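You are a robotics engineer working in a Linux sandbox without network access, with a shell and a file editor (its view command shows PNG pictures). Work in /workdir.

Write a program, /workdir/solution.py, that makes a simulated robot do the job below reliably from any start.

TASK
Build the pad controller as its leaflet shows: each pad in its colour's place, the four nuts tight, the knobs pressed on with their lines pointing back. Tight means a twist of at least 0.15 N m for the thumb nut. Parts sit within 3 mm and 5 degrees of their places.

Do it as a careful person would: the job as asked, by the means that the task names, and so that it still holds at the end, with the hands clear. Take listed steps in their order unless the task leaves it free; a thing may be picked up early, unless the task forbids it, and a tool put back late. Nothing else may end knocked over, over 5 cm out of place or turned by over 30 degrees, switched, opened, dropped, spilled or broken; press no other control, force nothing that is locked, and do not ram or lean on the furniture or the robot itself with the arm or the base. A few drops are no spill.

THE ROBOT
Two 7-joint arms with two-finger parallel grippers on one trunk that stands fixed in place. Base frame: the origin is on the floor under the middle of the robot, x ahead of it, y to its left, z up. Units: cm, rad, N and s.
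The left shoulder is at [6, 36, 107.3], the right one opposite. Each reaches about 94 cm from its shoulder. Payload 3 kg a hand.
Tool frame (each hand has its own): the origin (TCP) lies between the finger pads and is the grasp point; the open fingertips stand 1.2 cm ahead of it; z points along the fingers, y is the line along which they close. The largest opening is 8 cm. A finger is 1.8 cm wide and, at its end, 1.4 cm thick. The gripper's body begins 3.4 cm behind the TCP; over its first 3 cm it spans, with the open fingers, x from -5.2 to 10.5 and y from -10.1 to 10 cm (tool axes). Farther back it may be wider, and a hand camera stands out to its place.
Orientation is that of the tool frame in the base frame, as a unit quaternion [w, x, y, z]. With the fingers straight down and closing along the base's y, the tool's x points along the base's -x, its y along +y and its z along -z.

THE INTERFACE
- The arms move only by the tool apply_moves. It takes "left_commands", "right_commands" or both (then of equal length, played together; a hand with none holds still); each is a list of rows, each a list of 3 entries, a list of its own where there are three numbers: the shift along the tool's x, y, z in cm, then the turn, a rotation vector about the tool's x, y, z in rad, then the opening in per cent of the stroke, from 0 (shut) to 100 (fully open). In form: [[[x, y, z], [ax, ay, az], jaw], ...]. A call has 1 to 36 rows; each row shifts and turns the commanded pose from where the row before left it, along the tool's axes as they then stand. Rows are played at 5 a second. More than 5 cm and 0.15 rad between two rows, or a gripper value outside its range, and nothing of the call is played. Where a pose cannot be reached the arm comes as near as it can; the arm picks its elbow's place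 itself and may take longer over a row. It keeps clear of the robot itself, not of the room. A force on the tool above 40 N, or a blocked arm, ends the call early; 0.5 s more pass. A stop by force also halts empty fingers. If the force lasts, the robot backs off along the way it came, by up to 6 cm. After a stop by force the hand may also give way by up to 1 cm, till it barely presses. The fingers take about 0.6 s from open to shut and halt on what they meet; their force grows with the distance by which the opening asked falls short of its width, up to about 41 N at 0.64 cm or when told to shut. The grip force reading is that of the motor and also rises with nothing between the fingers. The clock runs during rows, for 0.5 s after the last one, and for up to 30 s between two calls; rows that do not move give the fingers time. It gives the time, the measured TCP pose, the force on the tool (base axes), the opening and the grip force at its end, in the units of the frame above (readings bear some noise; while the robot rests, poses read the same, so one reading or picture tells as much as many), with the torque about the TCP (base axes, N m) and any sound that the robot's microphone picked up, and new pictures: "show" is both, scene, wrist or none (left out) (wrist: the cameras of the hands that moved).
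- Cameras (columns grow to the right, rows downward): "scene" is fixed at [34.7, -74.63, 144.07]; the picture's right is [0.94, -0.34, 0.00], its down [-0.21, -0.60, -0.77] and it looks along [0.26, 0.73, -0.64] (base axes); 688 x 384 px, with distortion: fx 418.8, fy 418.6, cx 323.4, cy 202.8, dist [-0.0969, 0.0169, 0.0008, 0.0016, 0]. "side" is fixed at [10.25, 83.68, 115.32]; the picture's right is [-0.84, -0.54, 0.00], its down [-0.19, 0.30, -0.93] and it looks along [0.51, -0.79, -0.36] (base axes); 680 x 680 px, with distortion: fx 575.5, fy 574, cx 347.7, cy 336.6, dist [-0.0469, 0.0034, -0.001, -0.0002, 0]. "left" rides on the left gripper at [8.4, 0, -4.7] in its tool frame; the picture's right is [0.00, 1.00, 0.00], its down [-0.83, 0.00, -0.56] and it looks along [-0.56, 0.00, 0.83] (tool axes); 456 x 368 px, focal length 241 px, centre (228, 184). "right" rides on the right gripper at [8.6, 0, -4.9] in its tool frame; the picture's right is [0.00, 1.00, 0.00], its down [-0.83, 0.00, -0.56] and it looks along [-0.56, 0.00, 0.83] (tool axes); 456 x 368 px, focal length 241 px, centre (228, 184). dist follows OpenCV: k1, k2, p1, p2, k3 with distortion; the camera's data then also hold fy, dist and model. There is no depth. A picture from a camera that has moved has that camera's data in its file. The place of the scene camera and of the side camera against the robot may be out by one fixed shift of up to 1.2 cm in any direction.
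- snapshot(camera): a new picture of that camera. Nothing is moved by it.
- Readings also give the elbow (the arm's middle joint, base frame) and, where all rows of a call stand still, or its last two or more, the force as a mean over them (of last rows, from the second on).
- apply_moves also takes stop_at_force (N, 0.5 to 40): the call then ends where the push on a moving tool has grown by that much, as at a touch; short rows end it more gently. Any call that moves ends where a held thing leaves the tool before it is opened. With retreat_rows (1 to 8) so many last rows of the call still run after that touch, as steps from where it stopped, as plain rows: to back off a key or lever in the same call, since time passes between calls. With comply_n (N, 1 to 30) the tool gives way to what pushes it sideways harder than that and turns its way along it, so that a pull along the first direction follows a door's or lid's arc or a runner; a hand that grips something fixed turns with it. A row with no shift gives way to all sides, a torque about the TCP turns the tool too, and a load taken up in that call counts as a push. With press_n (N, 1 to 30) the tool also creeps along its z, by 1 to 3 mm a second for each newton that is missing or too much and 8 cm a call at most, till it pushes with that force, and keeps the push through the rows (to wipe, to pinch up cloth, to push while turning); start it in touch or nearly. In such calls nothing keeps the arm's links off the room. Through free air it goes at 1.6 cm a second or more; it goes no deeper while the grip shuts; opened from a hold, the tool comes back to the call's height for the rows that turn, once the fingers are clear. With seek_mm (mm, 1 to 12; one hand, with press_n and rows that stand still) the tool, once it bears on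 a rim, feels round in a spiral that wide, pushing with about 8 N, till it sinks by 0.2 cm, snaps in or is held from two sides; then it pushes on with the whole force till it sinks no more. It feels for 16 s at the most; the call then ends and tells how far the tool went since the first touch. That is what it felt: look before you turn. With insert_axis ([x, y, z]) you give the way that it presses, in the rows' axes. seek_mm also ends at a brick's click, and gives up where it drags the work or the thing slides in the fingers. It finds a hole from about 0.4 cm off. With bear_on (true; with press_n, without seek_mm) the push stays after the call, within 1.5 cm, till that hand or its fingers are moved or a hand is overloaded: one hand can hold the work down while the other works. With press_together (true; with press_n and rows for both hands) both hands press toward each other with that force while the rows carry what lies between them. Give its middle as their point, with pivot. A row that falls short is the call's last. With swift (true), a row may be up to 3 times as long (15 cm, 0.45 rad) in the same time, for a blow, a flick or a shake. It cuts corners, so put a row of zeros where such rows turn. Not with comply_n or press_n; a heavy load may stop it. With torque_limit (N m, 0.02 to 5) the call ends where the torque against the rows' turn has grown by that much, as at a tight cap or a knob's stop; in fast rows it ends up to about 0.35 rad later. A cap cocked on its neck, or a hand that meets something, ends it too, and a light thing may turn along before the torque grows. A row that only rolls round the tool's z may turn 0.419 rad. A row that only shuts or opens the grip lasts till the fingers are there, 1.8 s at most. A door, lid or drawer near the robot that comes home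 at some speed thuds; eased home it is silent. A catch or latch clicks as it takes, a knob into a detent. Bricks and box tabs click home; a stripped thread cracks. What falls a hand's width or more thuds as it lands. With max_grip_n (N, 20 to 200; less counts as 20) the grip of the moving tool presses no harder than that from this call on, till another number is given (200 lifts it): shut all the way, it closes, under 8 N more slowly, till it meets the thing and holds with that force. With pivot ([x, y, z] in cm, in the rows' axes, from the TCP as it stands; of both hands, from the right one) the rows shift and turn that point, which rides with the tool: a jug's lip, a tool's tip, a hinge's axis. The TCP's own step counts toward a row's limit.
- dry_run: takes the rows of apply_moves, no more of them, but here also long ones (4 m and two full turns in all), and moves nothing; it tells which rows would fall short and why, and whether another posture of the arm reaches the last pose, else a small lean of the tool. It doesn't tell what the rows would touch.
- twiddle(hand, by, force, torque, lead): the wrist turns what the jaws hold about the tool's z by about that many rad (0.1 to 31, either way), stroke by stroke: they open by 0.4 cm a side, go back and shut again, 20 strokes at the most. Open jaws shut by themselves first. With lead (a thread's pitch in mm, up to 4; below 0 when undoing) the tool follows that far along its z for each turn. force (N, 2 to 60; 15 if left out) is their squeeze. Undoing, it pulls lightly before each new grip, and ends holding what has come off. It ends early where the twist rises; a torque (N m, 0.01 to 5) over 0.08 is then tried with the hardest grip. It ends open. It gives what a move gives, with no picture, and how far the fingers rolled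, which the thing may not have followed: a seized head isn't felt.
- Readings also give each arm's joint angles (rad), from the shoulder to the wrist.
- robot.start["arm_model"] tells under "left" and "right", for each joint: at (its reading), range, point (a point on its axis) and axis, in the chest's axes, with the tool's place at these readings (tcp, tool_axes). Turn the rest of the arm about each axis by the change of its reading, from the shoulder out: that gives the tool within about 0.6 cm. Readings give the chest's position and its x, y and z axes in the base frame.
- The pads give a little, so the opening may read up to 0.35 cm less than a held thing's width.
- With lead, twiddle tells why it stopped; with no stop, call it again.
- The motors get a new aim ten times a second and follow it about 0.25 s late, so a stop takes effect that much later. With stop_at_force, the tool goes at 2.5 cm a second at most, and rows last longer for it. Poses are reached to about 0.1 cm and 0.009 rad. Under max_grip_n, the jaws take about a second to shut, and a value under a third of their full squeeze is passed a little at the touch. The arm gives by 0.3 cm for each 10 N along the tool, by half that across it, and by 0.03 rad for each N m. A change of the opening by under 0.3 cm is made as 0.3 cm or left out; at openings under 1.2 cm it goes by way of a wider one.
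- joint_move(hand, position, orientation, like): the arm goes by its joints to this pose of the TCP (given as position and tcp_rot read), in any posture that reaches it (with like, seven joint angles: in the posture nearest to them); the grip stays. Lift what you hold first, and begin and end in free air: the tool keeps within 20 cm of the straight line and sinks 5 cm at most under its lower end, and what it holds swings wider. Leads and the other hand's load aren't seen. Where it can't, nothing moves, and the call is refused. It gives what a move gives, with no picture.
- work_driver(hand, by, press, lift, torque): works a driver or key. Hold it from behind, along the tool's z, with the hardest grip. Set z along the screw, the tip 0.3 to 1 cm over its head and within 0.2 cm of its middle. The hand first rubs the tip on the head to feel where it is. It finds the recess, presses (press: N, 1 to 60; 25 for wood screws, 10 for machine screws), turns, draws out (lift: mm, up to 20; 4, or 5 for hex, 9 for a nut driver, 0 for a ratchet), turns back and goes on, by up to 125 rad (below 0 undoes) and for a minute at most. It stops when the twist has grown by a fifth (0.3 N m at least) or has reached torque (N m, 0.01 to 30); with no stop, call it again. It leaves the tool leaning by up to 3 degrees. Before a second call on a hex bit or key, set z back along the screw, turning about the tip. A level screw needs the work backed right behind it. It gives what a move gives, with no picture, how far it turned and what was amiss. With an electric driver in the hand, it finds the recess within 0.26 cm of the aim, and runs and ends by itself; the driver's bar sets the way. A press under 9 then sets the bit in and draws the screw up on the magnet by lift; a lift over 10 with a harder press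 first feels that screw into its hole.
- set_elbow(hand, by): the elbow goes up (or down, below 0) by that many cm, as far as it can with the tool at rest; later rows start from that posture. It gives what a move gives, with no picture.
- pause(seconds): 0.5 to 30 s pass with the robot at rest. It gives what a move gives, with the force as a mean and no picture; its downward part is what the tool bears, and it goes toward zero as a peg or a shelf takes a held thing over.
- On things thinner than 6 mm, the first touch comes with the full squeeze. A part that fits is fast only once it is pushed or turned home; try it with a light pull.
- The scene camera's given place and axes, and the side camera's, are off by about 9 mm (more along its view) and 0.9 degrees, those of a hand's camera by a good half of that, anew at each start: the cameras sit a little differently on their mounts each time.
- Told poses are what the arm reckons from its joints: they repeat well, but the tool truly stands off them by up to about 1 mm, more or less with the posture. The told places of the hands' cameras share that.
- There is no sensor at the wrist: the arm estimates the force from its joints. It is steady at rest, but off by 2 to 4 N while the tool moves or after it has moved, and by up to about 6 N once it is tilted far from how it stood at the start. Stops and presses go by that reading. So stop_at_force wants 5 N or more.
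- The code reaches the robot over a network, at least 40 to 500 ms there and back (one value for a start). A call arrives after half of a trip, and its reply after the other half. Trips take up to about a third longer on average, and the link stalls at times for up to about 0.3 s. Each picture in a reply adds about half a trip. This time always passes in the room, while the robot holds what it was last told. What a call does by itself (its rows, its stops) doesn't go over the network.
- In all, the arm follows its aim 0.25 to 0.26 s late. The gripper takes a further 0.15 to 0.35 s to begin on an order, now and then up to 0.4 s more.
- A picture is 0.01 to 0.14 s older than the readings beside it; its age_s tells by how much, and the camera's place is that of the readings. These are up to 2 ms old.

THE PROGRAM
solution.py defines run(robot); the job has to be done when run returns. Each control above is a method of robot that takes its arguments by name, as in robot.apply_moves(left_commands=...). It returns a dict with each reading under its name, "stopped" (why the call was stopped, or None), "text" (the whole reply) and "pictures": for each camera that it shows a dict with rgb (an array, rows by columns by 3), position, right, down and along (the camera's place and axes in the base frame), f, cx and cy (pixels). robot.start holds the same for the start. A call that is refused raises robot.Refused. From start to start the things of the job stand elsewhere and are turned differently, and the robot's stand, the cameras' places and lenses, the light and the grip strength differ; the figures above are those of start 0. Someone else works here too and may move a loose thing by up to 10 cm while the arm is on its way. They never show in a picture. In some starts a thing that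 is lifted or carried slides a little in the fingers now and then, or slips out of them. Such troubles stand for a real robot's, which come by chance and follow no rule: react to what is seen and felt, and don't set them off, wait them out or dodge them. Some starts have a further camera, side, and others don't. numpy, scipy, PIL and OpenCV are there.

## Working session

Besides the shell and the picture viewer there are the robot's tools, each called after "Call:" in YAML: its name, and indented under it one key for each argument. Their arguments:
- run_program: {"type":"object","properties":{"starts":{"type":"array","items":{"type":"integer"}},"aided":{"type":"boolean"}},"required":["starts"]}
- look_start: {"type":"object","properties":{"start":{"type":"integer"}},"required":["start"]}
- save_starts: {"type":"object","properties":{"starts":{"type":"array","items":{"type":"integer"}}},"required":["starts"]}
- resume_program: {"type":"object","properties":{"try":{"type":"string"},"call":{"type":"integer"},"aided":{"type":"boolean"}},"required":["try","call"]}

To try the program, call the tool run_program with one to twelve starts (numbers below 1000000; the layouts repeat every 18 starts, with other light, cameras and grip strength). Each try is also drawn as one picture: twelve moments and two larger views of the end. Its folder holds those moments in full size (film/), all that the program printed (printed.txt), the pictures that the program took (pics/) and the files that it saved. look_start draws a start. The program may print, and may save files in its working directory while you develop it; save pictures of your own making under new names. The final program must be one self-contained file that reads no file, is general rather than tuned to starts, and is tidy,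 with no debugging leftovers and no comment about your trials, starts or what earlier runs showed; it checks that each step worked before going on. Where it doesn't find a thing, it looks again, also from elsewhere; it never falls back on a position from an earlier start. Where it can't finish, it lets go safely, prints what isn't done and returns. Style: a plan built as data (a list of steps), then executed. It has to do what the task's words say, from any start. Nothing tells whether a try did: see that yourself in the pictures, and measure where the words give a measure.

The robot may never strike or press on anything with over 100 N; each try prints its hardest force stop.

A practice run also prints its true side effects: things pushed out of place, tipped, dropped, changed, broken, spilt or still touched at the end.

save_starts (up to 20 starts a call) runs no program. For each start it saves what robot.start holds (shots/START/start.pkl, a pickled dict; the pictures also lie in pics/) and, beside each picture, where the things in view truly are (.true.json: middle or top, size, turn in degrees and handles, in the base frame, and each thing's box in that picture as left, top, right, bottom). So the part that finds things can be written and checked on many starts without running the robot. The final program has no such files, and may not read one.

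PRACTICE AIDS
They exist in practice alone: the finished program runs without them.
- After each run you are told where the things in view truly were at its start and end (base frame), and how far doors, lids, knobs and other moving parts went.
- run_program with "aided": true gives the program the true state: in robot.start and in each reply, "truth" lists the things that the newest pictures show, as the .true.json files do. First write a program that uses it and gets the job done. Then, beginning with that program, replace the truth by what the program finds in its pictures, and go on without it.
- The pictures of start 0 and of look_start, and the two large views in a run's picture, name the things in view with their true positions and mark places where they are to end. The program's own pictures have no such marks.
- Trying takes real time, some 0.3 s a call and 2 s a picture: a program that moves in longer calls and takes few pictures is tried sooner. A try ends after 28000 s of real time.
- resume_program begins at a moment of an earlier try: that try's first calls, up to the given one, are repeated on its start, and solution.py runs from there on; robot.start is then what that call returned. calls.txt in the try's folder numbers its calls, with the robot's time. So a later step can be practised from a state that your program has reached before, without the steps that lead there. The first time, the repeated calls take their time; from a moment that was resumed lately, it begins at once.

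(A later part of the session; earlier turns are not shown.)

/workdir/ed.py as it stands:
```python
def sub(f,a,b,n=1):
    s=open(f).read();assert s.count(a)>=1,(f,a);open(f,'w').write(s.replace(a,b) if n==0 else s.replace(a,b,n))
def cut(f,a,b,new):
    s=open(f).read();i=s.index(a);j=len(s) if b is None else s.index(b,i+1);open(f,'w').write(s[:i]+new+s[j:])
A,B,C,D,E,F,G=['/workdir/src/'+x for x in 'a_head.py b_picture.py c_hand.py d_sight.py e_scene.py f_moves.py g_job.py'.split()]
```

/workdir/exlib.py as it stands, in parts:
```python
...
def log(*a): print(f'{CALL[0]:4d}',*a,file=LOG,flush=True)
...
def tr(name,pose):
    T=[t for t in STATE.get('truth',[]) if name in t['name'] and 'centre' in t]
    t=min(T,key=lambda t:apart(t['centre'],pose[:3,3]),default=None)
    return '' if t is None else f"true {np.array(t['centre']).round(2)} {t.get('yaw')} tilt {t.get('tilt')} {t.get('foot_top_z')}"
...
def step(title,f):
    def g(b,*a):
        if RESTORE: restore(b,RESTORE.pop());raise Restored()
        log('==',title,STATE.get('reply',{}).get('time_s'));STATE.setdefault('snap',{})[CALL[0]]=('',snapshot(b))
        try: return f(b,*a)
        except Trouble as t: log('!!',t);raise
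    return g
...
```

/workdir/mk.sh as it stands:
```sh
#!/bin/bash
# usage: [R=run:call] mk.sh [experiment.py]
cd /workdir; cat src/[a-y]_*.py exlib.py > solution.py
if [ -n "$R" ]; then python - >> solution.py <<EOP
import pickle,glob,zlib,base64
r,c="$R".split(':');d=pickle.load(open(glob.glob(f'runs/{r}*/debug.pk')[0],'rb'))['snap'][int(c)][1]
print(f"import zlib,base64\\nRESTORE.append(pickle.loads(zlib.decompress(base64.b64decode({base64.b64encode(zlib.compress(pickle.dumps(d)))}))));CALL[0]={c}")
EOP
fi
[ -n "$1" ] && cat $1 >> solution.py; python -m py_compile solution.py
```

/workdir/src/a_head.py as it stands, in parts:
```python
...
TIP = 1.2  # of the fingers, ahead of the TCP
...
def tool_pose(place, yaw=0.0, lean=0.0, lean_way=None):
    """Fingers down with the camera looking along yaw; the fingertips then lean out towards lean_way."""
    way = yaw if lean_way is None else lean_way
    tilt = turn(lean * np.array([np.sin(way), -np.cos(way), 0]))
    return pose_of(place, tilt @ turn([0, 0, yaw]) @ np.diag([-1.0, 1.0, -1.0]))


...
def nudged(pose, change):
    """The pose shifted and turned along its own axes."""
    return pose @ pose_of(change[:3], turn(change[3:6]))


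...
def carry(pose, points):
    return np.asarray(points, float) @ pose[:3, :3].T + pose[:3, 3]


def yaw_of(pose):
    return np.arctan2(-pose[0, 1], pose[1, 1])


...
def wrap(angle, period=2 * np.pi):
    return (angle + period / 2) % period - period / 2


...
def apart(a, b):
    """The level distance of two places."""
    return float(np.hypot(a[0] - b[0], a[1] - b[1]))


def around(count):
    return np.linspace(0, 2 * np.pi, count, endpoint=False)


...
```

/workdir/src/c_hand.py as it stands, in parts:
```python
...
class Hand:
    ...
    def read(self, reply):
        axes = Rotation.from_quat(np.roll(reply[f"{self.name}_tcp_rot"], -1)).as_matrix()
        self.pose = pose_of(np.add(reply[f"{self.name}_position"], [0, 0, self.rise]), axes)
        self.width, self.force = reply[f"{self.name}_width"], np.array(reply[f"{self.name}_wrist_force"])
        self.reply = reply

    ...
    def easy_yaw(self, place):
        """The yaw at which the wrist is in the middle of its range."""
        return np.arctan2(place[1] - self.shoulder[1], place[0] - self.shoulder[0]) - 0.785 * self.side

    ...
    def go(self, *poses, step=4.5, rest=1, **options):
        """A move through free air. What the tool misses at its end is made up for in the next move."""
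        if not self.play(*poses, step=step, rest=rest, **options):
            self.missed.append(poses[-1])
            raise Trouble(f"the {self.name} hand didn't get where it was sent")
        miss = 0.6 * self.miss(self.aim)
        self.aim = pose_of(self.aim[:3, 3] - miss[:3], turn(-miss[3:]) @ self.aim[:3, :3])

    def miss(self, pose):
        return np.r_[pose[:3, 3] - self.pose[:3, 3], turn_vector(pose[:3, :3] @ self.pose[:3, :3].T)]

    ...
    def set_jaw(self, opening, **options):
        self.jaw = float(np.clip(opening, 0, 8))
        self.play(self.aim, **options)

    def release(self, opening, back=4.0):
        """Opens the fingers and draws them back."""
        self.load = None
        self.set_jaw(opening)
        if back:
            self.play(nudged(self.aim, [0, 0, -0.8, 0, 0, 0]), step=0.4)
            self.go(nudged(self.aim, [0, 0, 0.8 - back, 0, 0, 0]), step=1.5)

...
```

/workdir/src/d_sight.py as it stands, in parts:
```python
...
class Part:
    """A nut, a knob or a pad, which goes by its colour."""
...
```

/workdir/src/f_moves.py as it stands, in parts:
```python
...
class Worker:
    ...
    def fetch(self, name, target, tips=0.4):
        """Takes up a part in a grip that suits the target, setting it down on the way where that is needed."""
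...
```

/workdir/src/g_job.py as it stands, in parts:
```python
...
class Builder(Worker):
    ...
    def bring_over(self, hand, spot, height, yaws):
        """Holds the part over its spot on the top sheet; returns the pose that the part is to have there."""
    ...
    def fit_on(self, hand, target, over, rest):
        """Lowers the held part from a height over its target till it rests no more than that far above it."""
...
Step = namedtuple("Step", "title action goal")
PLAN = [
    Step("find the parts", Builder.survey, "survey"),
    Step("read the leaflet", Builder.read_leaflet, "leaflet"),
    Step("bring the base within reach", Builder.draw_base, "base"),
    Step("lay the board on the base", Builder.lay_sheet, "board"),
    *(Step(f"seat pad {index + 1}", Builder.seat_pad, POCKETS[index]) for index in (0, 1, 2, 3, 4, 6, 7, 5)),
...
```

View /workdir/tmp/m1.png

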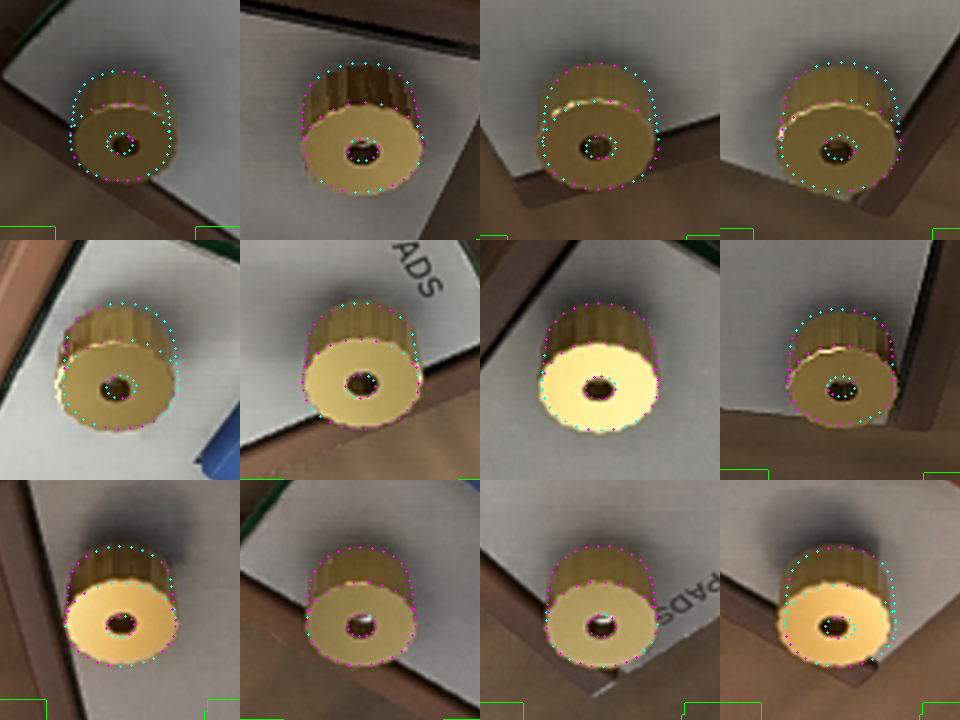

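```bash
cd /workdir; sed -n '/== lay the face plate/,$p' runs/027_start12/log.txt | grep -v "mv . \(travel\|release\)" | cut -c1-190 | grep -v "fit locate_sheet.*share 0.[0-6]" | head -90
```

```text
 387 == lay the face plate over the pads 700.9
 387 > measure right
 390   pic right look<measure [67.540 4.470 90.241 y-0.701 t-0.117 0.095]
 392   pic right look<measure [66.940 3.060 90.241 y-0.006 t-0.146 -0.002]
 394   pic right look<measure [67.380 1.620 90.361 y0.702 t-0.117 -0.090]
 394   fit measure 352 [69.151 3.018 75.760 y-1.571 t0.000 0.000] d [ 0.046 -0.064  0.   ] -0.002 share 0.95 299
 394   fit measure 48 [69.179 2.925 75.600 y-1.567 t0.000 0.000] d [ 0.028 -0.093  0.   ] 0.004 share 0.92 132
 394 > locate_sheet right plate
 396   pic right look<locate_sheet [68.180 -21.570 94.811 y0.701 t-0.295 -0.252]
 396   fit locate_sheet 324 [67.568 -22.018 76.200 y3.139 t0.000 0.000] d [ 0.    -0.017  0.   ] -0.000 share 1.00 193
 396 > pick_sheet right plate
 398   pic right pick_sheet<g [67.530 -21.980 80.541 y-1.573 t-0.002 0.001]
 398   fit pick_sheet 324 [67.546 -22.019 76.200 y3.139 t0.000 0.000] d [-0.022 -0.001  0.   ] 0.000 share 1.00 133
 399     mv r settle [ 67.6  -22.04  78.03] e [ 0.05 -0.02  0.03] [0.    0.003 0.002] F [-0.8  0.4  2.7] w 2.42
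 400     mv r lower [ 67.57 -22.04  77.64] e [ 0.01 -0.02 -0.03] [0.    0.001 0.001] F [ 1.4 -1.7  2.1] w 2.42
 401     mv r lower [ 67.6  -22.05  77.31] e [ 0.05 -0.03 -0.01] [0.    0.001 0.001] F [-0.2 -0.7  3.5] w 2.42
 402     mv r lower [ 67.5  -22.    76.96] e [-0.03  0.   -0.04] [0.    0.001 0.001] F [0.9 0.7 3.7] w 2.42
 403     mv r ease_off [ 67.5  -22.    76.97] e [-0.03  0.    0.01] [0.    0.001 0.001] F [0.7 0.5 3.6] w 2.42
 404     mv r set_jaw [ 67.5  -22.    76.97] e [-0.03  0.    0.01] [0.    0.001 0.001] F [1.1 0.9 3.5] w 1.2
 405     mv r pick_sheet [ 67.5  -21.99  77.91] e [-0.03  0.01 -0.05] [ 0.001 -0.    -0.001] F [ 0.8 -0.1  0.5] w 1.2
 406   STOP apply_moves stopped in row 4 (right hand): the held thing left the tool; the commanded pose is now the measured one None
 406 !! the plate has slipped out of the fingers
 406 == recover
 407     mv r unload [ 67.82 -17.13  82.01] e [-0.01  0.02  0.01] [-0. -0. -0.] F [0.3 0.6 0.7] w 0.0
 407 > locate_sheet right plate
 409   pic right look<locate_sheet [68.060 -17.840 97.981 y-1.270 t-0.112 0.374]
 411   pic right look<locate_sheet [66.050 -20.250 97.011 y-0.169 t-0.293 0.048]
 413   pic right look<locate_sheet [68.760 -21.890 97.011 y2.227 t0.177 -0.230]
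 415   pic right look<locate_sheet [68.400 -16.070 96.611 y1.423 t-0.083 -0.559]
 415   fit locate_sheet 324 [67.713 -20.504 76.203 y-3.068 t-0.001 0.000] d [-0.037 -0.004  1.203] 0.021 share 1.00 528
 415   fit locate_sheet 324 [67.713 -20.504 76.202 y-3.068 t-0.001 0.000] d [-0.037 -0.004  1.202] 0.021 share 1.00 528
 415   fit locate_sheet 324 [67.713 -20.504 76.203 y-3.068 t-0.001 0.000] d [-0.037 -0.004  1.203] 0.021 share 1.00 528
 415   fit locate_sheet 324 [67.713 -20.504 76.202 y-3.068 t-0.001 0.000] d [-0.037 -0.004  1.202] 0.021 share 1.00 528
 415   fit locate_sheet 324 [67.713 -20.504 76.203 y-3.068 t-0.001 0.000] d [-0.037 -0.004  1.203] 0.021 share 1.00 528
 415   fit locate_sheet 324 [67.713 -20.504 76.203 y-3.068 t-0.001 0.000] d [-0.037 -0.004 -0.297] 0.021 share 1.00 528
 415   fit locate_sheet 324 [67.713 -20.504 76.203 y-3.068 t-0.001 0.000] d [-0.037 -0.004 -0.297] 0.021 share 1.00 528
 415   fit locate_sheet 324 [67.713 -20.504 76.203 y-3.068 t-0.001 0.000] d [-0.037 -0.004 -0.297] 0.021 share 1.00 528
 415   fit locate_sheet 324 [67.713 -20.504 76.203 y-3.068 t-0.001 0.000] d [-0.037 -0.004 -0.297] 0.021 share 1.00 528
 415   fit locate_sheet 324 [67.713 -20.504 76.203 y-3.068 t-0.001 0.000] d [-0.037 -0.004 -0.297] 0.021 share 1.00 528
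 415   fit locate_sheet 324 [67.713 -20.504 76.202 y-3.068 t-0.001 0.000] d [-0.037 -0.004 -1.798] 0.021 share 1.00 528
 415   fit locate_sheet 324 [67.713 -20.504 76.202 y-3.068 t-0.001 0.000] d [-0.037 -0.004 -1.798] 0.021 share 1.00 528
 415   fit locate_sheet 324 [67.713 -20.504 76.203 y-3.068 t-0.001 0.000] d [-0.037 -0.004 -1.797] 0.021 share 1.00 528
 415   fit locate_sheet 324 [67.713 -20.504 76.203 y-3.068 t-0.001 0.000] d [-0.037 -0.004 -1.797] 0.021 share 1.00 528
 415   fit locate_sheet 324 [67.713 -20.504 76.203 y-3.068 t-0.001 0.000] d [-0.037 -0.004 -1.797] 0.021 share 1.00 528
 415 > pick_sheet right plate
 417   pic right pick_sheet<g [67.730 -20.460 80.491 y1.644 t0.002 0.002]
 417   fit pick_sheet 324 [67.741 -20.516 76.189 y-3.068 t-0.001 0.000] d [ 0.029 -0.012 -0.013] 0.000 share 1.00 123
 418     mv r settle [ 67.73 -20.44  77.99] e [-0.01  0.08  0.  ] [ 0.002 -0.     0.002] F [ 0.9 -0.2  2.6] w 2.25
 419     mv r lower [ 67.74 -20.54  77.63] e [ 0.   -0.04 -0.01] [ 0.001 -0.     0.001] F [0.7 0.8 2.2] w 2.25
 420     mv r lower [ 67.74 -20.52  77.27] e [ 0.   -0.03 -0.02] [ 0.001 -0.     0.001] F [-0.2 -0.7  2.3] w 2.25
 421     mv r lower [ 67.75 -20.52  77.01] e [ 0.01 -0.03  0.02] [ 0.001 -0.     0.001] F [0.8 0.  1.9] w 2.25
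 422     mv r ease_off [ 67.75 -20.52  77.02] e [ 0.01 -0.03  0.01] [ 0.001 -0.     0.001] F [ 1.  -0.1  2.1] w 2.25
 423     mv r set_jaw [ 67.76 -20.53  77.02] e [ 0.02 -0.04  0.01] [ 0.001 -0.     0.001] F [ 0.9 -0.1  2.1] w 1.2
 424     mv r pick_sheet [ 67.69 -20.56  77.98] e [-0.05 -0.07 -0.03] [ 0.001 -0.     0.001] F [ 0.4 -0.1 -0.5] w 1.2
 424 > put_back right
 426     mv r lower [ 67.62 -21.99  78.19] e [0.04 0.01 0.02] [ 0.001 -0.001  0.002] F [ 0.6  0.4 -0.8] w 1.2
 427     mv r lower [ 67.56 -22.02  77.82] e [ 0.01 -0.01 -0.  ] [ 0.001 -0.001  0.002] F [ 1.1 -0.6  0.6] w 1.2
 428     mv r lower [ 67.54 -22.02  77.52] e [-0.02 -0.02  0.05] [ 0.001 -0.001  0.002] F [ 1.2 -1.9  0. ] w 1.2
 429     mv r lower [ 67.54 -22.01  77.13] e [-0.03 -0.02  0.01] [ 0.001 -0.001  0.002] F [ 1.  -0.3  1.6] w 1.2
 430     mv r lower [ 67.53 -22.01  77.  ] e [-0.05 -0.02  0.17] [ 0.001 -0.003  0.002] F [ 1.1 -0.6  4.4] w 1.2
 431     mv r set_jaw [ 67.55 -22.02  76.78] e [-0.03 -0.03 -0.05] [ 0.001 -0.001 -0.007] F [ 0.7 -0.4  3.8] w 1.81
 433 > measure left
 436   pic left look<measure [67.410 4.380 90.404 y-0.696 t-0.118 0.095]
 438   pic left look<measure [66.920 3.000 90.374 y-0.008 t-0.151 0.004]
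 440   pic left look<measure [67.500 1.640 90.354 y0.696 t-0.115 -0.093]
 440   fit measure 352 [69.063 3.101 75.760 y-1.567 t0.000 0.000] d [-0.088  0.082  0.   ] 0.004 share 0.97 286
 440   fit measure 48 [69.078 3.012 75.600 y-1.564 t0.000 0.000] d [ 0.015 -0.089  0.   ] 0.003 share 0.95 125
 440 == lay the face plate over the pads 813.5
 440 > measure right
 443   pic right look<measure [67.430 4.410 90.331 y-0.695 t-0.120 0.096]
 445   pic right look<measure [66.900 3.070 90.281 y-0.001 t-0.149 0.002]
 447   pic right look<measure [67.470 1.650 90.381 y0.698 t-0.117 -0.095]
 447   fit measure 352 [69.136 3.015 75.760 y-1.571 t0.000 0.000] d [ 0.073 -0.086  0.   ] -0.004 share 0.97 291
 447   fit measure 48 [69.167 2.962 75.600 y-1.570 t0.000 0.000] d [ 0.031 -0.053  0.   ] 0.001 share 0.92 133
 447 > locate_sheet right plate
 449   pic right look<locate_sheet [68.060 -21.550 94.821 y0.702 t-0.300 -0.251]
 449   fit locate_sheet 324 [67.542 -21.998 76.200 y3.139 t0.000 0.000] d [-0.025  0.003  0.   ] -0.001 share 1.00 193
 449 > pick_sheet right plate
 451   pic right pick_sheet<g [67.580 -22.000 80.541 y-1.578 t0.000 -0.002]
 451   fit pick_sheet 324 [67.556 -22.009 76.201 y3.140 t0.000 0.000] d [ 0.014 -0.011  0.001] 0.001 share 1.00 122
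 452     mv r settle [ 67.57 -22.    78.  ] e [0.01 0.01 0.  ] [-0.003  0.    -0.004] F [1.2 0.3 2.2] w 2.25
 453     mv r settle [ 67.57 -22.    78.01] e [0.01 0.01 0.01] [-0.003  0.     0.005] F [1.2 1.5 1.6] w 2.25
 454     mv r settle [ 67.57 -21.99  78.  ] e [0.01 0.02 0.  ] [-0.003  0.     0.005] F [1.2 1.7 1.6] w 2.25
 455     mv r settle [ 67.56 -22.    78.  ] e [0.   0.01 0.  ] [ 0.004  0.001 -0.004] F [-0.6  0.4  1.3] w 2.25
 456     mv r settle [ 67.57 -22.01  78.  ] e [ 0.01 -0.    0.  ] [ 0.004  0.001 -0.004] F [-0.4  0.4  1.4] w 2.25
 457     mv r lower [ 67.56 -22.03  77.66] e [ 0.   -0.02  0.01] [ 0.002  0.001 -0.002] F [0.2 0.3 3. ] w 2.25
 458     mv r lower [ 67.59 -22.04  77.28] e [ 0.03 -0.04 -0.02] [ 0.002  0.001 -0.002] F [-0.7  1.7  1.5] w 2.25
 459     mv r lower [ 67.58 -22.05  76.96] e [ 0.04 -0.06 -0.04] [ 0.002  0.001 -0.002] F [-0.9  0.   2.6] w 2.25
 460     mv r ease_off [ 67.58 -22.05  76.98] e [ 0.04 -0.06  0.02] [ 0.002  0.001 -0.002] F [-0.7  0.   2.5] w 2.25
 461     mv r set_jaw [ 67.58 -22.05  76.97] e [ 0.04 -0.06  0.01] [ 0.002  0.001 -0.002] F [-0.7 -0.1  2.5] w 1.2
```

```bash
cd /workdir; grep -B14 "!! the fingers didn't close on the red" runs/027_start0/log.txt | cut -c1-220; grep -B8 -A8 "!! the blue isn't as" runs/027_start17/log.txt | cut -c1-220
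```

```text
 326 > examine left red[50.879 19.991 74.000 y1.150 t0.000 0.000]?0
 327     mv l travel [50.95 15.6  89.92] e [0.07 0.01 0.07] [-0.004  0.004  0.   ] F [-2.1  0.1  0.3] w 7.99
 328   pic left look<examine [50.950 15.590 89.904 y-1.568 t-0.003 0.561]
 328   part examine red [50.905 19.966 74.000 y1.147 t0.000 0.000] d [-0.001  0.     0.   ] 0.000 share 1.00 59 true [51.  20.  74.7] -24.0 tilt 0 [74.0, 75.5]
 328 > pick left red[50.905 19.966 74.000 y1.147 t0.000 0.000]?0 0.4
 329     mv l travel [50.88 19.88 79.1 ] e [-0.03 -0.09  0.  ] [-0. -0.  0.] F [-1.3 -0.5 -0.3] w 4.61
 330   pic left pick<g [50.880 19.870 79.124 y-1.992 t0.001 0.000]
 330   part pick red [50.861 19.935 74.000 y1.122 t0.000 0.000] d [-0.044 -0.031  0.   ] -0.025 share 0.78 54 true [51.  20.  74.7] -24.0 tilt 0 [74.0, 75.5]
 331     mv l pick [50.89 19.98 77.77] e [ 0.03  0.05 -0.03] [-0.    -0.     0.002] F [-2.2  0.2  0.5] w 4.61
 332     mv l pick [50.86 19.91 75.62] e [-0.   -0.02  0.02] [-0.    -0.     0.002] F [-1.  -2.   0.1] w 4.61
 333     mv l set_jaw [50.86 19.9  75.64] e [-0.   -0.03  0.04] [-0.    -0.     0.002] F [-1.  -2.   0.2] w 0.0
 334     mv l set_jaw [50.86 19.9  75.63] e [-0.   -0.03  0.03] [-0.    -0.     0.002] F [-1.  -2.   0.2] w 4.57
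 335     mv l release [50.85 19.86 76.39] e [-0.01 -0.07 -0.01] [-0.    -0.     0.002] F [-0.7 -0.3 -1. ] w 4.57
 336     mv l release [50.9  19.9  79.65] e [ 0.04 -0.03  0.05] [-0.    -0.     0.002] F [-1.6 -0.7 -1.3] w 4.57
 336 !! the fingers didn't close on the red
  73 > examine right blue[62.486 -0.621 74.000 y0.339 t0.000 0.000]?0
  74     mv r travel [65.94 -3.22 89.83] e [-0.03  0.08 -0.02] [-0.001 -0.004 -0.   ] F [-1.6  1.4 -0.4] w 7.96
  75   pic right look<examine [65.950 -3.210 89.837 y-0.653 t-0.445 0.343]
  75   part examine blue [62.488 -0.657 74.000 y0.329 t0.000 0.000] d [ 0. -0.  0.] -0.000 share 1.00 59 true [62.4 -0.6 74.7] -161.0 tilt 0 [74.0, 75.5]
  75 > pick right blue[62.488 -0.657 74.000 y0.329 t0.000 0.000]?0
  76     mv r travel [62.42 -0.69 79.1 ] e [-0.07 -0.03 -0.  ] [ 0.004 -0.001 -0.002] F [0.7 0.  1.7] w 4.55
  77   pic right pick<g [62.420 -0.680 79.137 y0.330 t0.001 0.005]
  77   part pick blue [62.488 -0.657 74.000 y0.329 t0.000 0.000] d [0. 0. 0.] 0.000 share 0.00 0 true [56.5  1.8 74.7] 17.0 tilt 0 [74.0, 75.5]
  77 !! the blue isn't as it was seen
  77 == recover
  78     mv r unload [62.41 -0.69 82.  ] e [-0.04 -0.01 -0.  ] [ 0.002 -0.001  0.002] F [ 0.7  0.7 -0.6] w 4.55
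  78 == bring the base within reach 190.7
  78 > examine right blue[62.488 -0.657 74.000 y0.329 t0.000 0.000]?1
  79     mv r travel [66.47 -2.51 89.93] e [0.04 0.08 0.08] [-0.005 -0.001  0.004] F [-1.8  2.3 -0.3] w 7.96
  80   pic right look<examine [66.470 -2.500 89.937 y-0.452 t-0.507 0.243]
  80 > examine left blue[69.353 0.830 74.000 y0.288 t0.000 0.000]?1
  81     mv r travel [ 34.96 -52.95 105.09] e [-0.04  0.05  0.09] [ 0.004 -0.     0.002] F [1.7 1.1 1.6] w 7.96
```

```bash
cd /workdir; sed -n '/^ 461 /,$p' runs/027_start12/log.txt | grep -v "mv . \(release\|settle\)" | cut -c1-190 | awk '/fit locate_sheet/{if(n++%15)next} {print}' | head -60
```

```text
 461     mv r set_jaw [ 67.58 -22.05  76.97] e [ 0.04 -0.06  0.01] [ 0.002  0.001 -0.002] F [-0.7 -0.1  2.5] w 1.2
 462     mv r pick_sheet [ 67.47 -22.08  77.89] e [-0.07 -0.09 -0.07] [ 0.005  0.001 -0.002] F [ 2.2  0.6 -0.5] w 1.2
 463     mv r travel [69.07  3.03 80.12] e [-0.1   0.07 -0.06] [-0.002 -0.004  0.004] F [1.2 1.1 0.5] w 1.2
 464   pic right check_sheet_in_hand<lay_sheet [69.070 3.010 80.101 y0.003 t0.003 -0.002]
 464   fit check_sheet_in_hand 324 [69.032 2.981 78.987 y-1.568 t0.015 -0.003] d [-0.041 -0.027 -0.343] -0.000 share 0.99 94
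 464   fit check_sheet_in_hand 324 [69.032 2.980 78.987 y-1.568 t0.015 -0.003] d [-0.042 -0.028  0.056] -0.000 share 0.99 100
 470     mv r lower [69.2   2.94 79.41] e [ 0.01 -0.05 -0.01] [-0.001 -0.001  0.001] F [0.4 0.4 0.7] w 1.2
 471     mv r lower [69.2   2.98 79.13] e [ 0.02 -0.03 -0.04] [-0.001 -0.001  0.001] F [ 2.7  0.5 -0.2] w 1.2
 472     mv r lower [69.13  2.99 78.93] e [-0.05 -0.03  0.01] [-0.003 -0.001  0.001] F [1.1 0.4 0.5] w 1.2
 473   STOP apply_moves stopped in row 2 (right hand): the held thing left the tool; the commanded pose is now the measured one None
 473     mv r lower [69.18  2.99 78.63] e [-0.02 -0.03 -0.04] [-0.001 -0.001  0.001] F [0.8 0.5 2.2] w 0.0
 473 !! the plate has slipped out of the fingers
 473 == recover
 474     mv r unload [69.14  3.   81.59] e [-0.04  0.01 -0.04] [-0. -0. -0.] F [ 0.4 -0.6  3.1] w 0.0
 474 > locate_sheet right plate
 475     mv r travel [69.45  2.28 96.15] e [ 0.01 -0.01  0.02] [ 0.001 -0.002 -0.001] F [ 0.4 -0.4  3. ] w 8.0
 476   pic right look<locate_sheet [69.440 2.300 96.151 y-1.176 t-0.148 0.360]
 476   fit locate_sheet 324 [69.217 3.057 77.517 y-1.578 t-0.002 0.001] d [0.056 0.102 0.   ] -0.012 share 0.41 69
 477     mv r travel [67.83  4.06 96.99] e [-0.04  0.02 -0.01] [-0.004 -0.    -0.002] F [1.8 0.1 1.8] w 8.0
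 478   pic right look<locate_sheet [67.840 4.060 97.001 y-0.652 t-0.235 0.176]
 479     mv r travel [70.72  2.01 97.  ] e [ 0.05 -0.01 -0.  ] [0.002 0.001 0.007] F [-0.1  0.2  2.9] w 8.0
 480   pic right look<locate_sheet [70.730 2.010 97.011 y2.542 t0.244 -0.163]
 481     mv r travel [66.93  6.82 96.64] e [-0.01  0.07  0.04] [ 0.001 -0.003  0.   ] F [1.8 3.1 1. ] w 8.0
 482   pic right look<locate_sheet [66.940 6.810 96.591 y2.120 t0.297 -0.479]
 482   fit locate_sheet 324 [69.165 2.988 76.637 y-1.576 t-0.001 -0.001] d [-0.085 -0.012 -1.363] -0.005 share 0.96 511
 482 > pick_sheet right plate
 483     mv r travel [69.13  2.95 80.86] e [-0.03 -0.03 -0.08] [0.001 0.001 0.001] F [1.1 0.9 2.3] w 2.27
 484   pic right pick_sheet<g [69.130 2.940 80.891 y3.134 t0.001 0.002]
 484   fit pick_sheet 324 [69.144 2.984 76.665 y-1.576 t-0.001 -0.001] d [-0.021 -0.004  0.028] -0.000 share 0.98 110
 486     mv r lower [69.15  2.99 78.41] e [0.01 0.01 0.3 ] [ 0.    -0.     0.001] F [0.5 0.2 5.8] w 2.27
 487     mv r ease_off [69.11  2.94 78.44] e [-0.03 -0.04  0.03] [-0.002  0.002  0.001] F [1.9 1.1 2.4] w 2.27
 488     mv r set_jaw [69.1   2.96 78.44] e [-0.04 -0.02  0.03] [0.    0.002 0.001] F [ 1.2 -0.3  2.1] w 0.0
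 489     mv r set_jaw [69.1   2.97 78.44] e [-0.04 -0.01  0.03] [0.    0.002 0.001] F [ 1.5 -0.1  2.2] w 2.21
 491 !! in recover the fingers didn't close on the plate
 491 == recover
 491 > locate_sheet right plate
 492     mv r travel [68.34  3.03 95.31] e [-0.08  0.04  0.03] [-0.007  0.003 -0.003] F [ 2.2 -0.1  1.4] w 7.98
 493   pic right look<locate_sheet [68.340 3.020 95.301 y3.132 t0.385 -0.009]
 494     mv r travel [63.34  2.2  96.24] e [ 0.05  0.   -0.01] [ 0.003 -0.001 -0.001] F [0.5 0.  2.2] w 7.98
 495   pic right look<locate_sheet [63.340 2.200 96.251 y0.136 t-0.097 -0.010]
 496     mv r travel [70.46  2.05 97.02] e [0.04 0.03 0.02] [-0.003  0.002 -0.002] F [2.  1.9 2.8] w 7.98
 497   pic right look<locate_sheet [70.460 2.050 97.031 y2.536 t0.242 -0.171]
 498     mv r travel [66.64  6.7  96.6 ] e [-0.04 -0.05  0.  ] [ 0.004 -0.004  0.004] F [0.7 2.3 2.8] w 7.98
 499   pic right look<locate_sheet [66.650 6.690 96.611 y2.128 t0.301 -0.475]
 499   fit locate_sheet 324 [69.165 2.974 76.671 y-1.576 t-0.001 -0.001] d [-0.085 -0.026 -1.329] -0.005 share 0.95 492
 499 > pick_sheet right plate
 500     mv r travel [69.23  3.02 80.97] e [ 0.07  0.05 -0.  ] [-0.005 -0.001  0.001] F [0.8 0.7 3.4] w 2.25
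 501   pic right pick_sheet<g [69.230 3.010 80.991 y3.134 t0.003 -0.002]
 501   fit pick_sheet 324 [69.161 2.978 76.675 y-1.577 t-0.001 -0.001] d [-0.004  0.004  0.004] -0.001 share 0.97 120
 503     mv r lower [69.13  2.99 78.44] e [-0.02  0.02  0.31] [ 0.001 -0.001 -0.002] F [-0.5  0.4  7.7] w 2.25
 504     mv r ease_off [69.11  2.97 78.45] e [-0.04 -0.    0.01] [ 0.001  0.001 -0.   ] F [0.9 0.6 2.6] w 2.25
 505     mv r set_jaw [69.11  2.97 78.46] e [-0.04 -0.    0.02] [ 0.001  0.001 -0.   ] F [0.7 0.5 1.6] w 0.0
 506     mv r set_jaw [69.11  2.97 78.46] e [-0.04 -0.    0.02] [ 0.001  0.001 -0.   ] F [1.1 0.7 2. ] w 2.21
 508 !! in recover the fingers didn't close on the plate
 508 == recover
 508 > locate_sheet right plate
 509     mv r travel [68.41  3.03 95.27] e [-0.03  0.05 -0.02] [0.001 0.001 0.   ] F [ 1.  -0.3  1.9] w 7.98
 510   pic right look<locate_sheet [68.410 3.020 95.251 y3.133 t0.388 -0.001]
 511     mv r travel [63.56  2.21 96.19] e [ 0.02  0.   -0.06] [ 0.001 -0.004 -0.003] F [0.5 0.5 3. ] w 7.98
 512   pic right look<locate_sheet [63.570 2.210 96.191 y0.133 t-0.095 -0.013]
```

```bash
cd /workdir; cat > ex15.py <<'E'
def roll(hand,by,**k):
    n=int(abs(by)/0.4)+1
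    hand.read(hand.robot.apply_moves(**{hand.name+'_commands':[[[0,0,0],[0,0,by/n],hand.jaw/0.08]]*n+[[[0,0,0],[0,0,0],hand.jaw/0.08]]*k.pop('rest',0)},**k))
    hand.aim=hand.pose if hand.reply['stopped'] else nudged(hand.aim,[0,0,0,0,0,by])
def nut_test(b,stud):
    scene=b.scene
    hand=b.fetch('nut',carry(scene.poses['plate'],[*stud,0]),0.4)
    nut=Part('nut',b.bring_over(hand,stud,2.6,around(24)))
    b.fit_on(hand,nut.pose,1.45,0.75);hand.release(2.8,0)
    easy=hand.easy_yaw(nut.place);total=0;xy=nut.pose[:2,3]
    def state(tag): log('TQ',tag,f'total {total:.2f}',hand.reply[hand.name+'_torque'],hand.force,f'yaw {yaw_of(hand.pose):.3f} lag {hand.miss(hand.aim)[5]:.4f} w {hand.width} g {hand.reply[hand.name+"_gripper_force"]}',tr('nut',nut.pose),[t['yaw'] for t in STATE['truth'] if 'plate' in t['name']])
    yaw0=None;hit=0
    for stroke in range(11):
        hand.set_jaw(2.8)
        z=nut.pose[2,3]+max(0,0.5-total*0.0127)+0.4+TIP
        hand.go(tool_pose([*xy,z],easy+2.3));hand.set_jaw(0,max_grip_n=200)
        if total<30:
            roll(hand,4.6,rest=3,show='wrist',torque_limit=0.12);total+=wrap(easy+2.3-yaw_of(hand.pose)-2.3)+2.3;state('stroke '+str(hand.reply['stopped'])[:40]);continue
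        done=0
        while done<4.5:
            d=0.05 if hit else 0.25
            roll(hand,d,rest=3,show='wrist');total+=d;done+=d;state('fine')
            ny=min([t for t in STATE['truth'] if 'nut' in t['name']],key=lambda t:apart(t['centre'],xy))
            py=[t['yaw'] for t in STATE['truth'] if 'plate' in t['name']][0];yaw0=py if yaw0 is None else yaw0
            if hit or ny['foot_top_z'][0]<76.75 and abs(hand.reply[hand.name+'_torque'][2])>0.27: hit+=1
            if abs(py-yaw0)>3 or hit>16: hand.release(3);raise SystemExit
    hand.release(3);raise SystemExit
PLAN[:]=[Step(t,step(t,nut_test) if 'nut' in t else f,a) for t,f,a in PLAN if 'seat pad' not in t]
E
./mk.sh ex15.py
```

```text
(no output)
```

Call:
run_program:
  starts: [2,3,13]
  aided: true

```text
start 2: the program ran to its end; ended at 546 s after 283 calls; force stops 0; side effects: none; picture: runs/028_start2/film.png
truly, at the start (base frame, cm): pad circuit board middle [58.5, 13.7, 77.3], turned 5.0 degrees; face plate middle [58.9, -39.1, 76.1], turned -179.0 degrees; yellow drum pad middle [45.8, -10.5, 74.7], turned -94.0 degrees; purple drum pad middle [40.8, 16.3, 74.7], turned -153.0 degrees; purple drum pad middle [50.4, -22.8, 74.7], turned -6.0 degrees; blue drum pad middle [48.6, -28.4, 74.7], turned -88.0 degrees; red drum pad middle [37.4, -14.7, 74.7], turned -81.0 degrees; yellow drum pad middle [42.0, -0.5, 74.7], turned -35.0 degrees; red drum pad middle [50.1, -3.4, 74.7], turned -66.0 degrees; blue drum pad middle [52.1, -12.6, 74.7], turned 131.0 degrees; thumb nut middle [47.8, -49.8, 74.7], turned -157.0 degrees; thumb nut middle [41.0, -23.9, 74.7], turned 24.0 degrees; thumb nut middle [42.0, -56.1, 74.7], turned -174.0 degrees; thumb nut middle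 [76.3, -54.7, 74.7], turned 68.0 degrees; black knob middle [44.3, 26.2, 74.9], turned -70.0 degrees; black knob middle [49.6, 27.7, 74.9], turned -108.0 degrees
truly, at the end (base frame, cm): pad circuit board middle [59.1, -11.9, 76.9], turned -90.0 degrees; face plate middle [59.1, -11.8, 76.6], turned -90.0 degrees; yellow drum pad middle [45.8, -10.5, 74.7], turned -94.0 degrees; purple drum pad middle [40.8, 16.3, 74.7], turned -153.0 degrees; purple drum pad middle [42.4, -29.2, 74.7], turned 0.0 degrees; blue drum pad middle [41.6, -35.4, 74.7], turned -90.0 degrees; red drum pad middle [37.4, -14.7, 74.7], turned -81.0 degrees; yellow drum pad middle [42.0, -0.5, 74.7], turned -35.0 degrees; red drum pad middle [41.7, 6.5, 74.7], turned -60.0 degrees; blue drum pad middle [44.7, -16.8, 74.7], turned 135.0 degrees; thumb nut middle [47.8, -49.8, 74.7], turned -157.0 degrees; thumb nut middle [64.2, -0.8, 77.6], turned 125.0 degrees; thumb nut middle [42.0, -56.1, 74.7], turned -174.0 degrees; thumb nut middle [76.3, -54.7, 74.7], turned 68.0 degrees; black knob middle [44.3, 26.2, 74.9], turned -70.0 degrees; black knob middle [49.6, 27.7, 74.9], turned -108.0 degrees
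calls 283 pics 51 sim 545.8 real 424 cpu 18

start 3: the program ran to its end; ended at 496 s after 260 calls; force stops 0; side effects: none; picture: runs/028_start3/film.png
truly, at the start (base frame, cm): pad circuit board middle [61.2, 21.0, 77.3], turned -2.0 degrees; face plate middle [64.1, -26.6, 76.1], turned -180.0 degrees; yellow drum pad middle [50.9, -7.9, 74.7], turned -106.0 degrees; purple drum pad middle [50.6, 9.3, 74.7], turned -130.0 degrees; purple drum pad middle [39.8, -16.3, 74.7], turned -81.0 degrees; blue drum pad middle [46.2, 3.0, 74.7], turned 166.0 degrees; red drum pad middle [39.8, 25.1, 74.7], turned 119.0 degrees; yellow drum pad middle [42.8, 31.6, 74.7], turned 12.0 degrees; red drum pad middle [46.5, -14.4, 74.7], turned 119.0 degrees; blue drum pad middle [43.8, 9.4, 74.7], turned 163.0 degrees; thumb nut middle [43.0, -24.8, 74.7], turned -95.0 degrees; thumb nut middle [76.7, -42.9, 74.7], turned 12.0 degrees; thumb nut middle [45.2, -20.2, 74.7], turned 147.0 degrees; thumb nut middle [56.2, -48.2, 74.7], turned 17.0 degrees; black knob middle [43.4, 37.9, 74.9], turned -45.0 degrees; black knob middle [56.5, 36.2, 74.9], turned -151.0 degrees
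truly, at the end (base frame, cm): pad circuit board middle [60.5, -2.0, 76.9], turned -90.0 degrees; face plate middle [60.5, -2.0, 76.6], turned -90.0 degrees; yellow drum pad middle [44.8, -6.8, 74.7], turned -105.0 degrees; purple drum pad middle [40.6, -1.2, 74.7], turned -121.0 degrees; purple drum pad middle [39.8, -16.3, 74.7], turned -81.0 degrees; blue drum pad middle [46.2, 3.0, 74.7], turned 166.0 degrees; red drum pad middle [39.8, 25.1, 74.7], turned 119.0 degrees; yellow drum pad middle [42.8, 31.6, 74.7], turned 12.0 degrees; red drum pad middle [46.5, -14.4, 74.7], turned 119.0 degrees; blue drum pad middle [43.8, 9.4, 74.7], turned 163.0 degrees; thumb nut middle [43.0, -24.8, 74.7], turned -95.0 degrees; thumb nut middle [76.7, -42.9, 74.7], turned 12.0 degrees; thumb nut middle [65.4, 9.2, 77.8], turned 60.0 degrees; thumb nut middle [56.2, -48.2, 74.7], turned 17.0 degrees; black knob middle [43.4, 37.9, 74.9], turned -45.0 degrees; black knob middle [56.5, 36.2, 74.9], turned -151.0 degrees
bring the base within reach: the purple isn't as it was seen
calls 260 pics 53 sim 496.1 real 364 cpu 18

start 13: the program ran to its end; ended at 637 s after 283 calls; force stops 0; side effects: none; picture: runs/028_start13/film.png
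truly, at the start (base frame, cm): pad circuit board middle [58.1, 22.1, 77.3], turned -3.0 degrees; face plate middle [55.9, -27.9, 76.1], turned -179.0 degrees; yellow drum pad middle [41.4, 4.6, 74.7], turned 59.0 degrees; purple drum pad middle [39.8, 18.6, 74.7], turned 60.0 degrees; purple drum pad middle [38.2, -13.6, 74.7], turned 176.0 degrees; blue drum pad middle [51.1, 4.0, 74.7], turned -106.0 degrees; red drum pad middle [44.4, -10.7, 74.7], turned -112.0 degrees; yellow drum pad middle [51.2, -12.0, 74.7], turned -45.0 degrees; red drum pad middle [38.6, -20.4, 74.7], turned 54.0 degrees; blue drum pad middle [52.2, -3.2, 74.7], turned -69.0 degrees; thumb nut middle [56.1, -42.9, 74.7], turned 24.0 degrees; thumb nut middle [45.6, -49.1, 74.7], turned 104.0 degrees; thumb nut middle [58.2, -50.0, 74.7], turned -99.0 degrees; thumb nut middle [80.9, -19.5, 74.7], turned 167.0 degrees; black knob middle [41.6, 25.1, 74.9], turned 81.0 degrees; black knob middle [52.6, 35.9, 74.9], turned -128.0 degrees
truly, at the end (base frame, cm): pad circuit board middle [58.5, -2.0, 76.9], turned -90.0 degrees; face plate middle [58.5, -2.0, 76.6], turned -89.0 degrees; yellow drum pad middle [41.4, 4.6, 74.7], turned 59.0 degrees; purple drum pad middle [39.8, 18.6, 74.7], turned 60.0 degrees; purple drum pad middle [38.2, -13.6, 74.7], turned 176.0 degrees; blue drum pad middle [44.0, -2.0, 74.7], turned -106.0 degrees; red drum pad middle [44.4, -10.7, 74.7], turned -112.0 degrees; yellow drum pad middle [44.7, -16.7, 74.7], turned -46.0 degrees; red drum pad middle [38.6, -20.4, 74.7], turned 54.0 degrees; blue drum pad middle [44.3, 10.8, 74.7], turned -76.0 degrees; thumb nut middle [63.5, 9.1, 77.5], turned -108.0 degrees; thumb nut middle [45.6, -49.1, 74.7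], turned 104.0 degrees; thumb nut middle [58.2, -50.0, 74.7], turned -99.0 degrees; thumb nut middle [75.8, -26.6, 74.7], turned 172.0 degrees; black knob middle [41.6, 25.1, 74.9], turned 81.0 degrees; black knob middle [52.6, 35.9, 74.9], turned -128.0 degrees
calls 283 pics 51 sim 636.5 real 463 cpu 19
```

```bash
cd /workdir; for s in 2 3 13; do echo "-- $s"; grep "TQ\|!!" runs/028_start$s/log.txt | cut -c6-200 | sed 's/true \[[^]]*\]//; s/tilt 0//'; done
```

```text
-- 2
TQ stroke stopped in row 2 (right hand): the torqu total 0.25 [-0.01, -0.13, -0.04] [-1.9  1.6  1. ] yaw -2.901 lag 0.0000 w 1.89 g 31.1  -46.0  [77.2, 78.7] [-90.0]
TQ stroke stopped in row 3 (right hand): the torqu total 0.98 [0.17, -0.05, 0.04] [-0.7 -1.1  1.9] yaw 2.895 lag 0.0000 w 1.91 g 31.0  -88.0  [77.2, 78.7] [-90.0]
TQ stroke stopped in row 13 (right hand): the torq total 5.23 [0.22, -0.01, 0.14] [-1.2 -0.3  0.5] yaw -0.622 lag 0.0000 w 1.89 g 31.1  27.0  [77.1, 78.6] [-90.0]
TQ stroke None total 9.82 [0.15, 0.14, 0.19] [-0.6  0.8  1.7] yaw -0.969 lag -0.0014 w 1.89 g 30.7  124.0  [77.1, 78.6] [-90.0]
TQ stroke stopped in row 3 (right hand): the torqu total 10.59 [0.26, 0.06, 0.13] [ 0.2 -0.9  0.3] yaw 2.859 lag 0.0000 w 1.89 g 30.5  80.0  [77.1, 78.6] [-90.0]
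TQ stroke None total 15.19 [0.2, 0.09, 0.16] [-1.1 -0.5  0.7] yaw -0.969 lag 0.0009 w 1.89 g 30.5  -178.0  [77.0, 78.5] [-90.0]
TQ stroke None total 19.79 [0.28, 0.0, 0.1] [-3.3  2.  -0.3] yaw -0.978 lag 0.0075 w 1.89 g 30.8  -83.0  [76.9, 78.4] [-90.0]
TQ stroke stopped in row 2 (right hand): the torqu total 19.86 [0.06, -0.08, 0.07] [-0.7  2.4  1. ] yaw -2.719 lag 0.0000 w 1.89 g 31.1  -87.0  [76.9, 78.4] [-90.0]
TQ stroke None total 24.46 [0.18, -0.08, 0.23] [-1.  -0.6  0.6] yaw -0.974 lag -0.0019 w 1.89 g 31.2  8.0  [76.9, 78.4] [-90.0]
TQ stroke stopped in row 2 (right hand): the torqu total 24.60 [0.11, -0.22, 0.09] [-0.8  0.   0.5] yaw -2.798 lag 0.0000 w 1.89 g 31.2  -1.0  [76.9, 78.4] [-90.0]
TQ stroke stopped in row 12 (right hand): the torq total 28.69 [0.38, -0.04, 0.09] [-2.1  0.8  2.1] yaw -0.466 lag 0.0000 w 1.89 g 30.6  125.0  [76.8, 78.3] [-90.0]
-- 3
!! the purple isn't as it was seen
TQ stroke stopped in row 2 (right hand): the torqu total 0.15 [-0.23, 0.22, 0.06] [3.  1.6 0.6] yaw -2.700 lag 0.0000 w 1.91 g 44.4  102.0  [77.2, 78.7] [-89.0]
TQ stroke stopped in row 5 (right hand): the torqu total 1.33 [-0.37, 0.19, -0.03] [ 1.9  1.2 -0.8] yaw 2.559 lag 0.0000 w 1.87 g 44.2  36.0  [77.2, 78.7] [-90.0]
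TQ stroke stopped in row 6 (right hand): the torqu total 2.87 [-0.33, 0.43, 0.01] [ 3.1  4.1 -0.8] yaw 2.197 lag 0.0000 w 1.87 g 44.9  -53.0  [77.2, 78.7] [-89.0]
TQ stroke stopped in row 6 (right hand): the torqu total 4.43 [-0.28, 0.19, 0.07] [0.6 1.7 0.3] yaw 2.170 lag 0.0000 w 1.87 g 43.6  -142.0  [77.1, 78.6] [-89.0]
TQ stroke stopped in row 3 (right hand): the torqu total 4.70 [-0.43, 0.37, 0.09] [ 4.1 -0.1 -0.4] yaw -2.812 lag 0.0000 w 1.87 g 44.0  -158.0  [77.1, 78.6] [-90.0]
TQ stroke stopped in row 8 (right hand): the torqu total 7.34 [-0.18, 0.31, 0.02] [ 2.2  0.6 -0.1] yaw 1.094 lag 0.0000 w 1.91 g 43.9  51.0  [77.1, 78.6] [-90.0]
TQ stroke stopped in row 3 (right hand): the torqu total 7.75 [-0.39, 0.22, -0.01] [ 3.2  1.8 -0.1] yaw -2.965 lag 0.0000 w 1.91 g 43.9  28.0  [77.1, 78.6] [-90.0]
TQ stroke stopped in row 3 (right hand): the torqu total 8.33 [-0.11, 0.11, -0.02] [2.2 0.4 0.4] yaw -3.120 lag 0.0000 w 1.87 g 44.4  -5.0  [77.1, 78.6] [-90.0]
TQ stroke stopped in row 2 (right hand): the torqu total 8.57 [-0.33, 0.22, 0.05] [3.5 1.  0.9] yaw -2.792 lag 0.0000 w 1.87 g 43.9  -18.0  [77.1, 78.6] [-90.0]
TQ stroke None total 13.17 [-0.47, 0.24, 0.04] [ 0.8  2.4 -1.5] yaw -0.867 lag 0.0006 w 1.87 g 44.1  78.0  [77.0, 78.5] [-89.0]
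TQ stroke stopped in row 3 (right hand): the torqu total 13.49 [-0.34, 0.08, 0.2] [ 2.1  1.2 -0.1] yaw -2.865 lag 0.0000 w 1.91 g 44.2  60.0  [77.0, 78.5] [-90.0]
-- 13
TQ stroke None total 4.60 [0.3, -0.4, -0.02] [-2.3 -0.2 -0.5] yaw -0.847 lag -0.0036 w 1.89 g 27.4  9.0  [77.1, 78.6] [-89.0]
TQ stroke None total 9.20 [0.27, -0.11, -0.1] [ 2.8 -0.6  0.5] yaw -0.854 lag 0.0047 w 1.89 g 26.5  104.0  [77.1, 78.6] [-89.0]
TQ stroke stopped in row 3 (right hand): the torqu total 9.77 [0.27, -0.43, -0.03] [-1.7 -0.2 -0.4] yaw -3.098 lag 0.0000 w 1.93 g 26.8  72.0  [77.1, 78.6] [-89.0]
TQ stroke None total 14.37 [0.14, -0.1, -0.01] [ 0.9  0.1 -3.6] yaw -0.849 lag -0.0009 w 1.89 g 27.0  168.0  [77.0, 78.5] [-89.0]
TQ stroke None total 18.96 [0.22, -0.18, -0.16] [-0.6 -0.5  0.7] yaw -0.847 lag -0.0009 w 1.93 g 26.7  -95.0  [77.0, 78.5] [-89.0]
TQ stroke stopped in row 2 (right hand): the torqu total 19.15 [0.35, -0.15, -0.09] [ 0.3 -2.6  0.3] yaw -2.722 lag 0.0000 w 1.93 g 27.0  -106.0  [77.0, 78.5] [-89.0]
TQ stroke stopped in row 7 (right hand): the torqu total 21.40 [0.18, -0.28, 0.05] [-0.4 -0.1  0.7] yaw 1.501 lag 0.0000 w 1.93 g 27.1  126.0  [76.9, 78.4] [-89.0]
TQ stroke stopped in row 3 (right hand): the torqu total 22.12 [0.16, -0.22, -0.14] [-1.5 -0.8 -0.5] yaw 3.031 lag 0.0000 w 1.89 g 27.0  84.0  [76.9, 78.4] [-89.0]
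TQ stroke None total 26.72 [0.43, -0.13, 0.0] [-1.  -1.1 -0.6] yaw -0.849 lag -0.0036 w 1.93 g 27.1  -177.0  [76.9, 78.4] [-89.0]
TQ stroke stopped in row 2 (right hand): the torqu total 27.21 [0.23, -0.11, 0.03] [ 0.2 -0.6 -0.7] yaw -3.022 lag 0.0000 w 1.89 g 27.1  155.0  [76.8, 78.4] [-89.0]
TQ stroke None total 31.81 [0.15, 0.02, -0.05] [ 0.7 -0.4  1.1] yaw -0.847 lag -0.0024 w 1.89 g 27.4  -108.0  [76.8, 78.3] [-89.0]
```

```bash
cd /workdir; python - <<'E'
from ed import *
sub('ex15.py',"roll(hand,4.6,rest=3,show='wrist',torque_limit=0.12);total+=wrap(easy+2.3-yaw_of(hand.pose)-2.3)+2.3;state('stroke '+str(hand.reply['stopped'])[:40]);continue","roll(hand,4.6,rest=3,show='wrist');total+=4.6;state('stroke');continue")
sub('ex15.py',"d=0.05 if hit else 0.25","d=0.1 if hit else 0.3")
sub('ex15.py',"if hit or ny['foot_top_z'][0]<76.75 and abs(hand.reply[hand.name+'_torque'][2])>0.27: hit+=1","if hit or abs(wrap(np.radians(ny['yaw']-last)+d))>0.06 and done>d: hit+=1\n            last=ny['yaw']")
sub('ex15.py',"yaw0=None;hit=0","yaw0=None;hit=0;last=0")
sub('ex15.py',"hit>16","hit>14")
E
./mk.sh ex15.py
```

```text
(no output)
```

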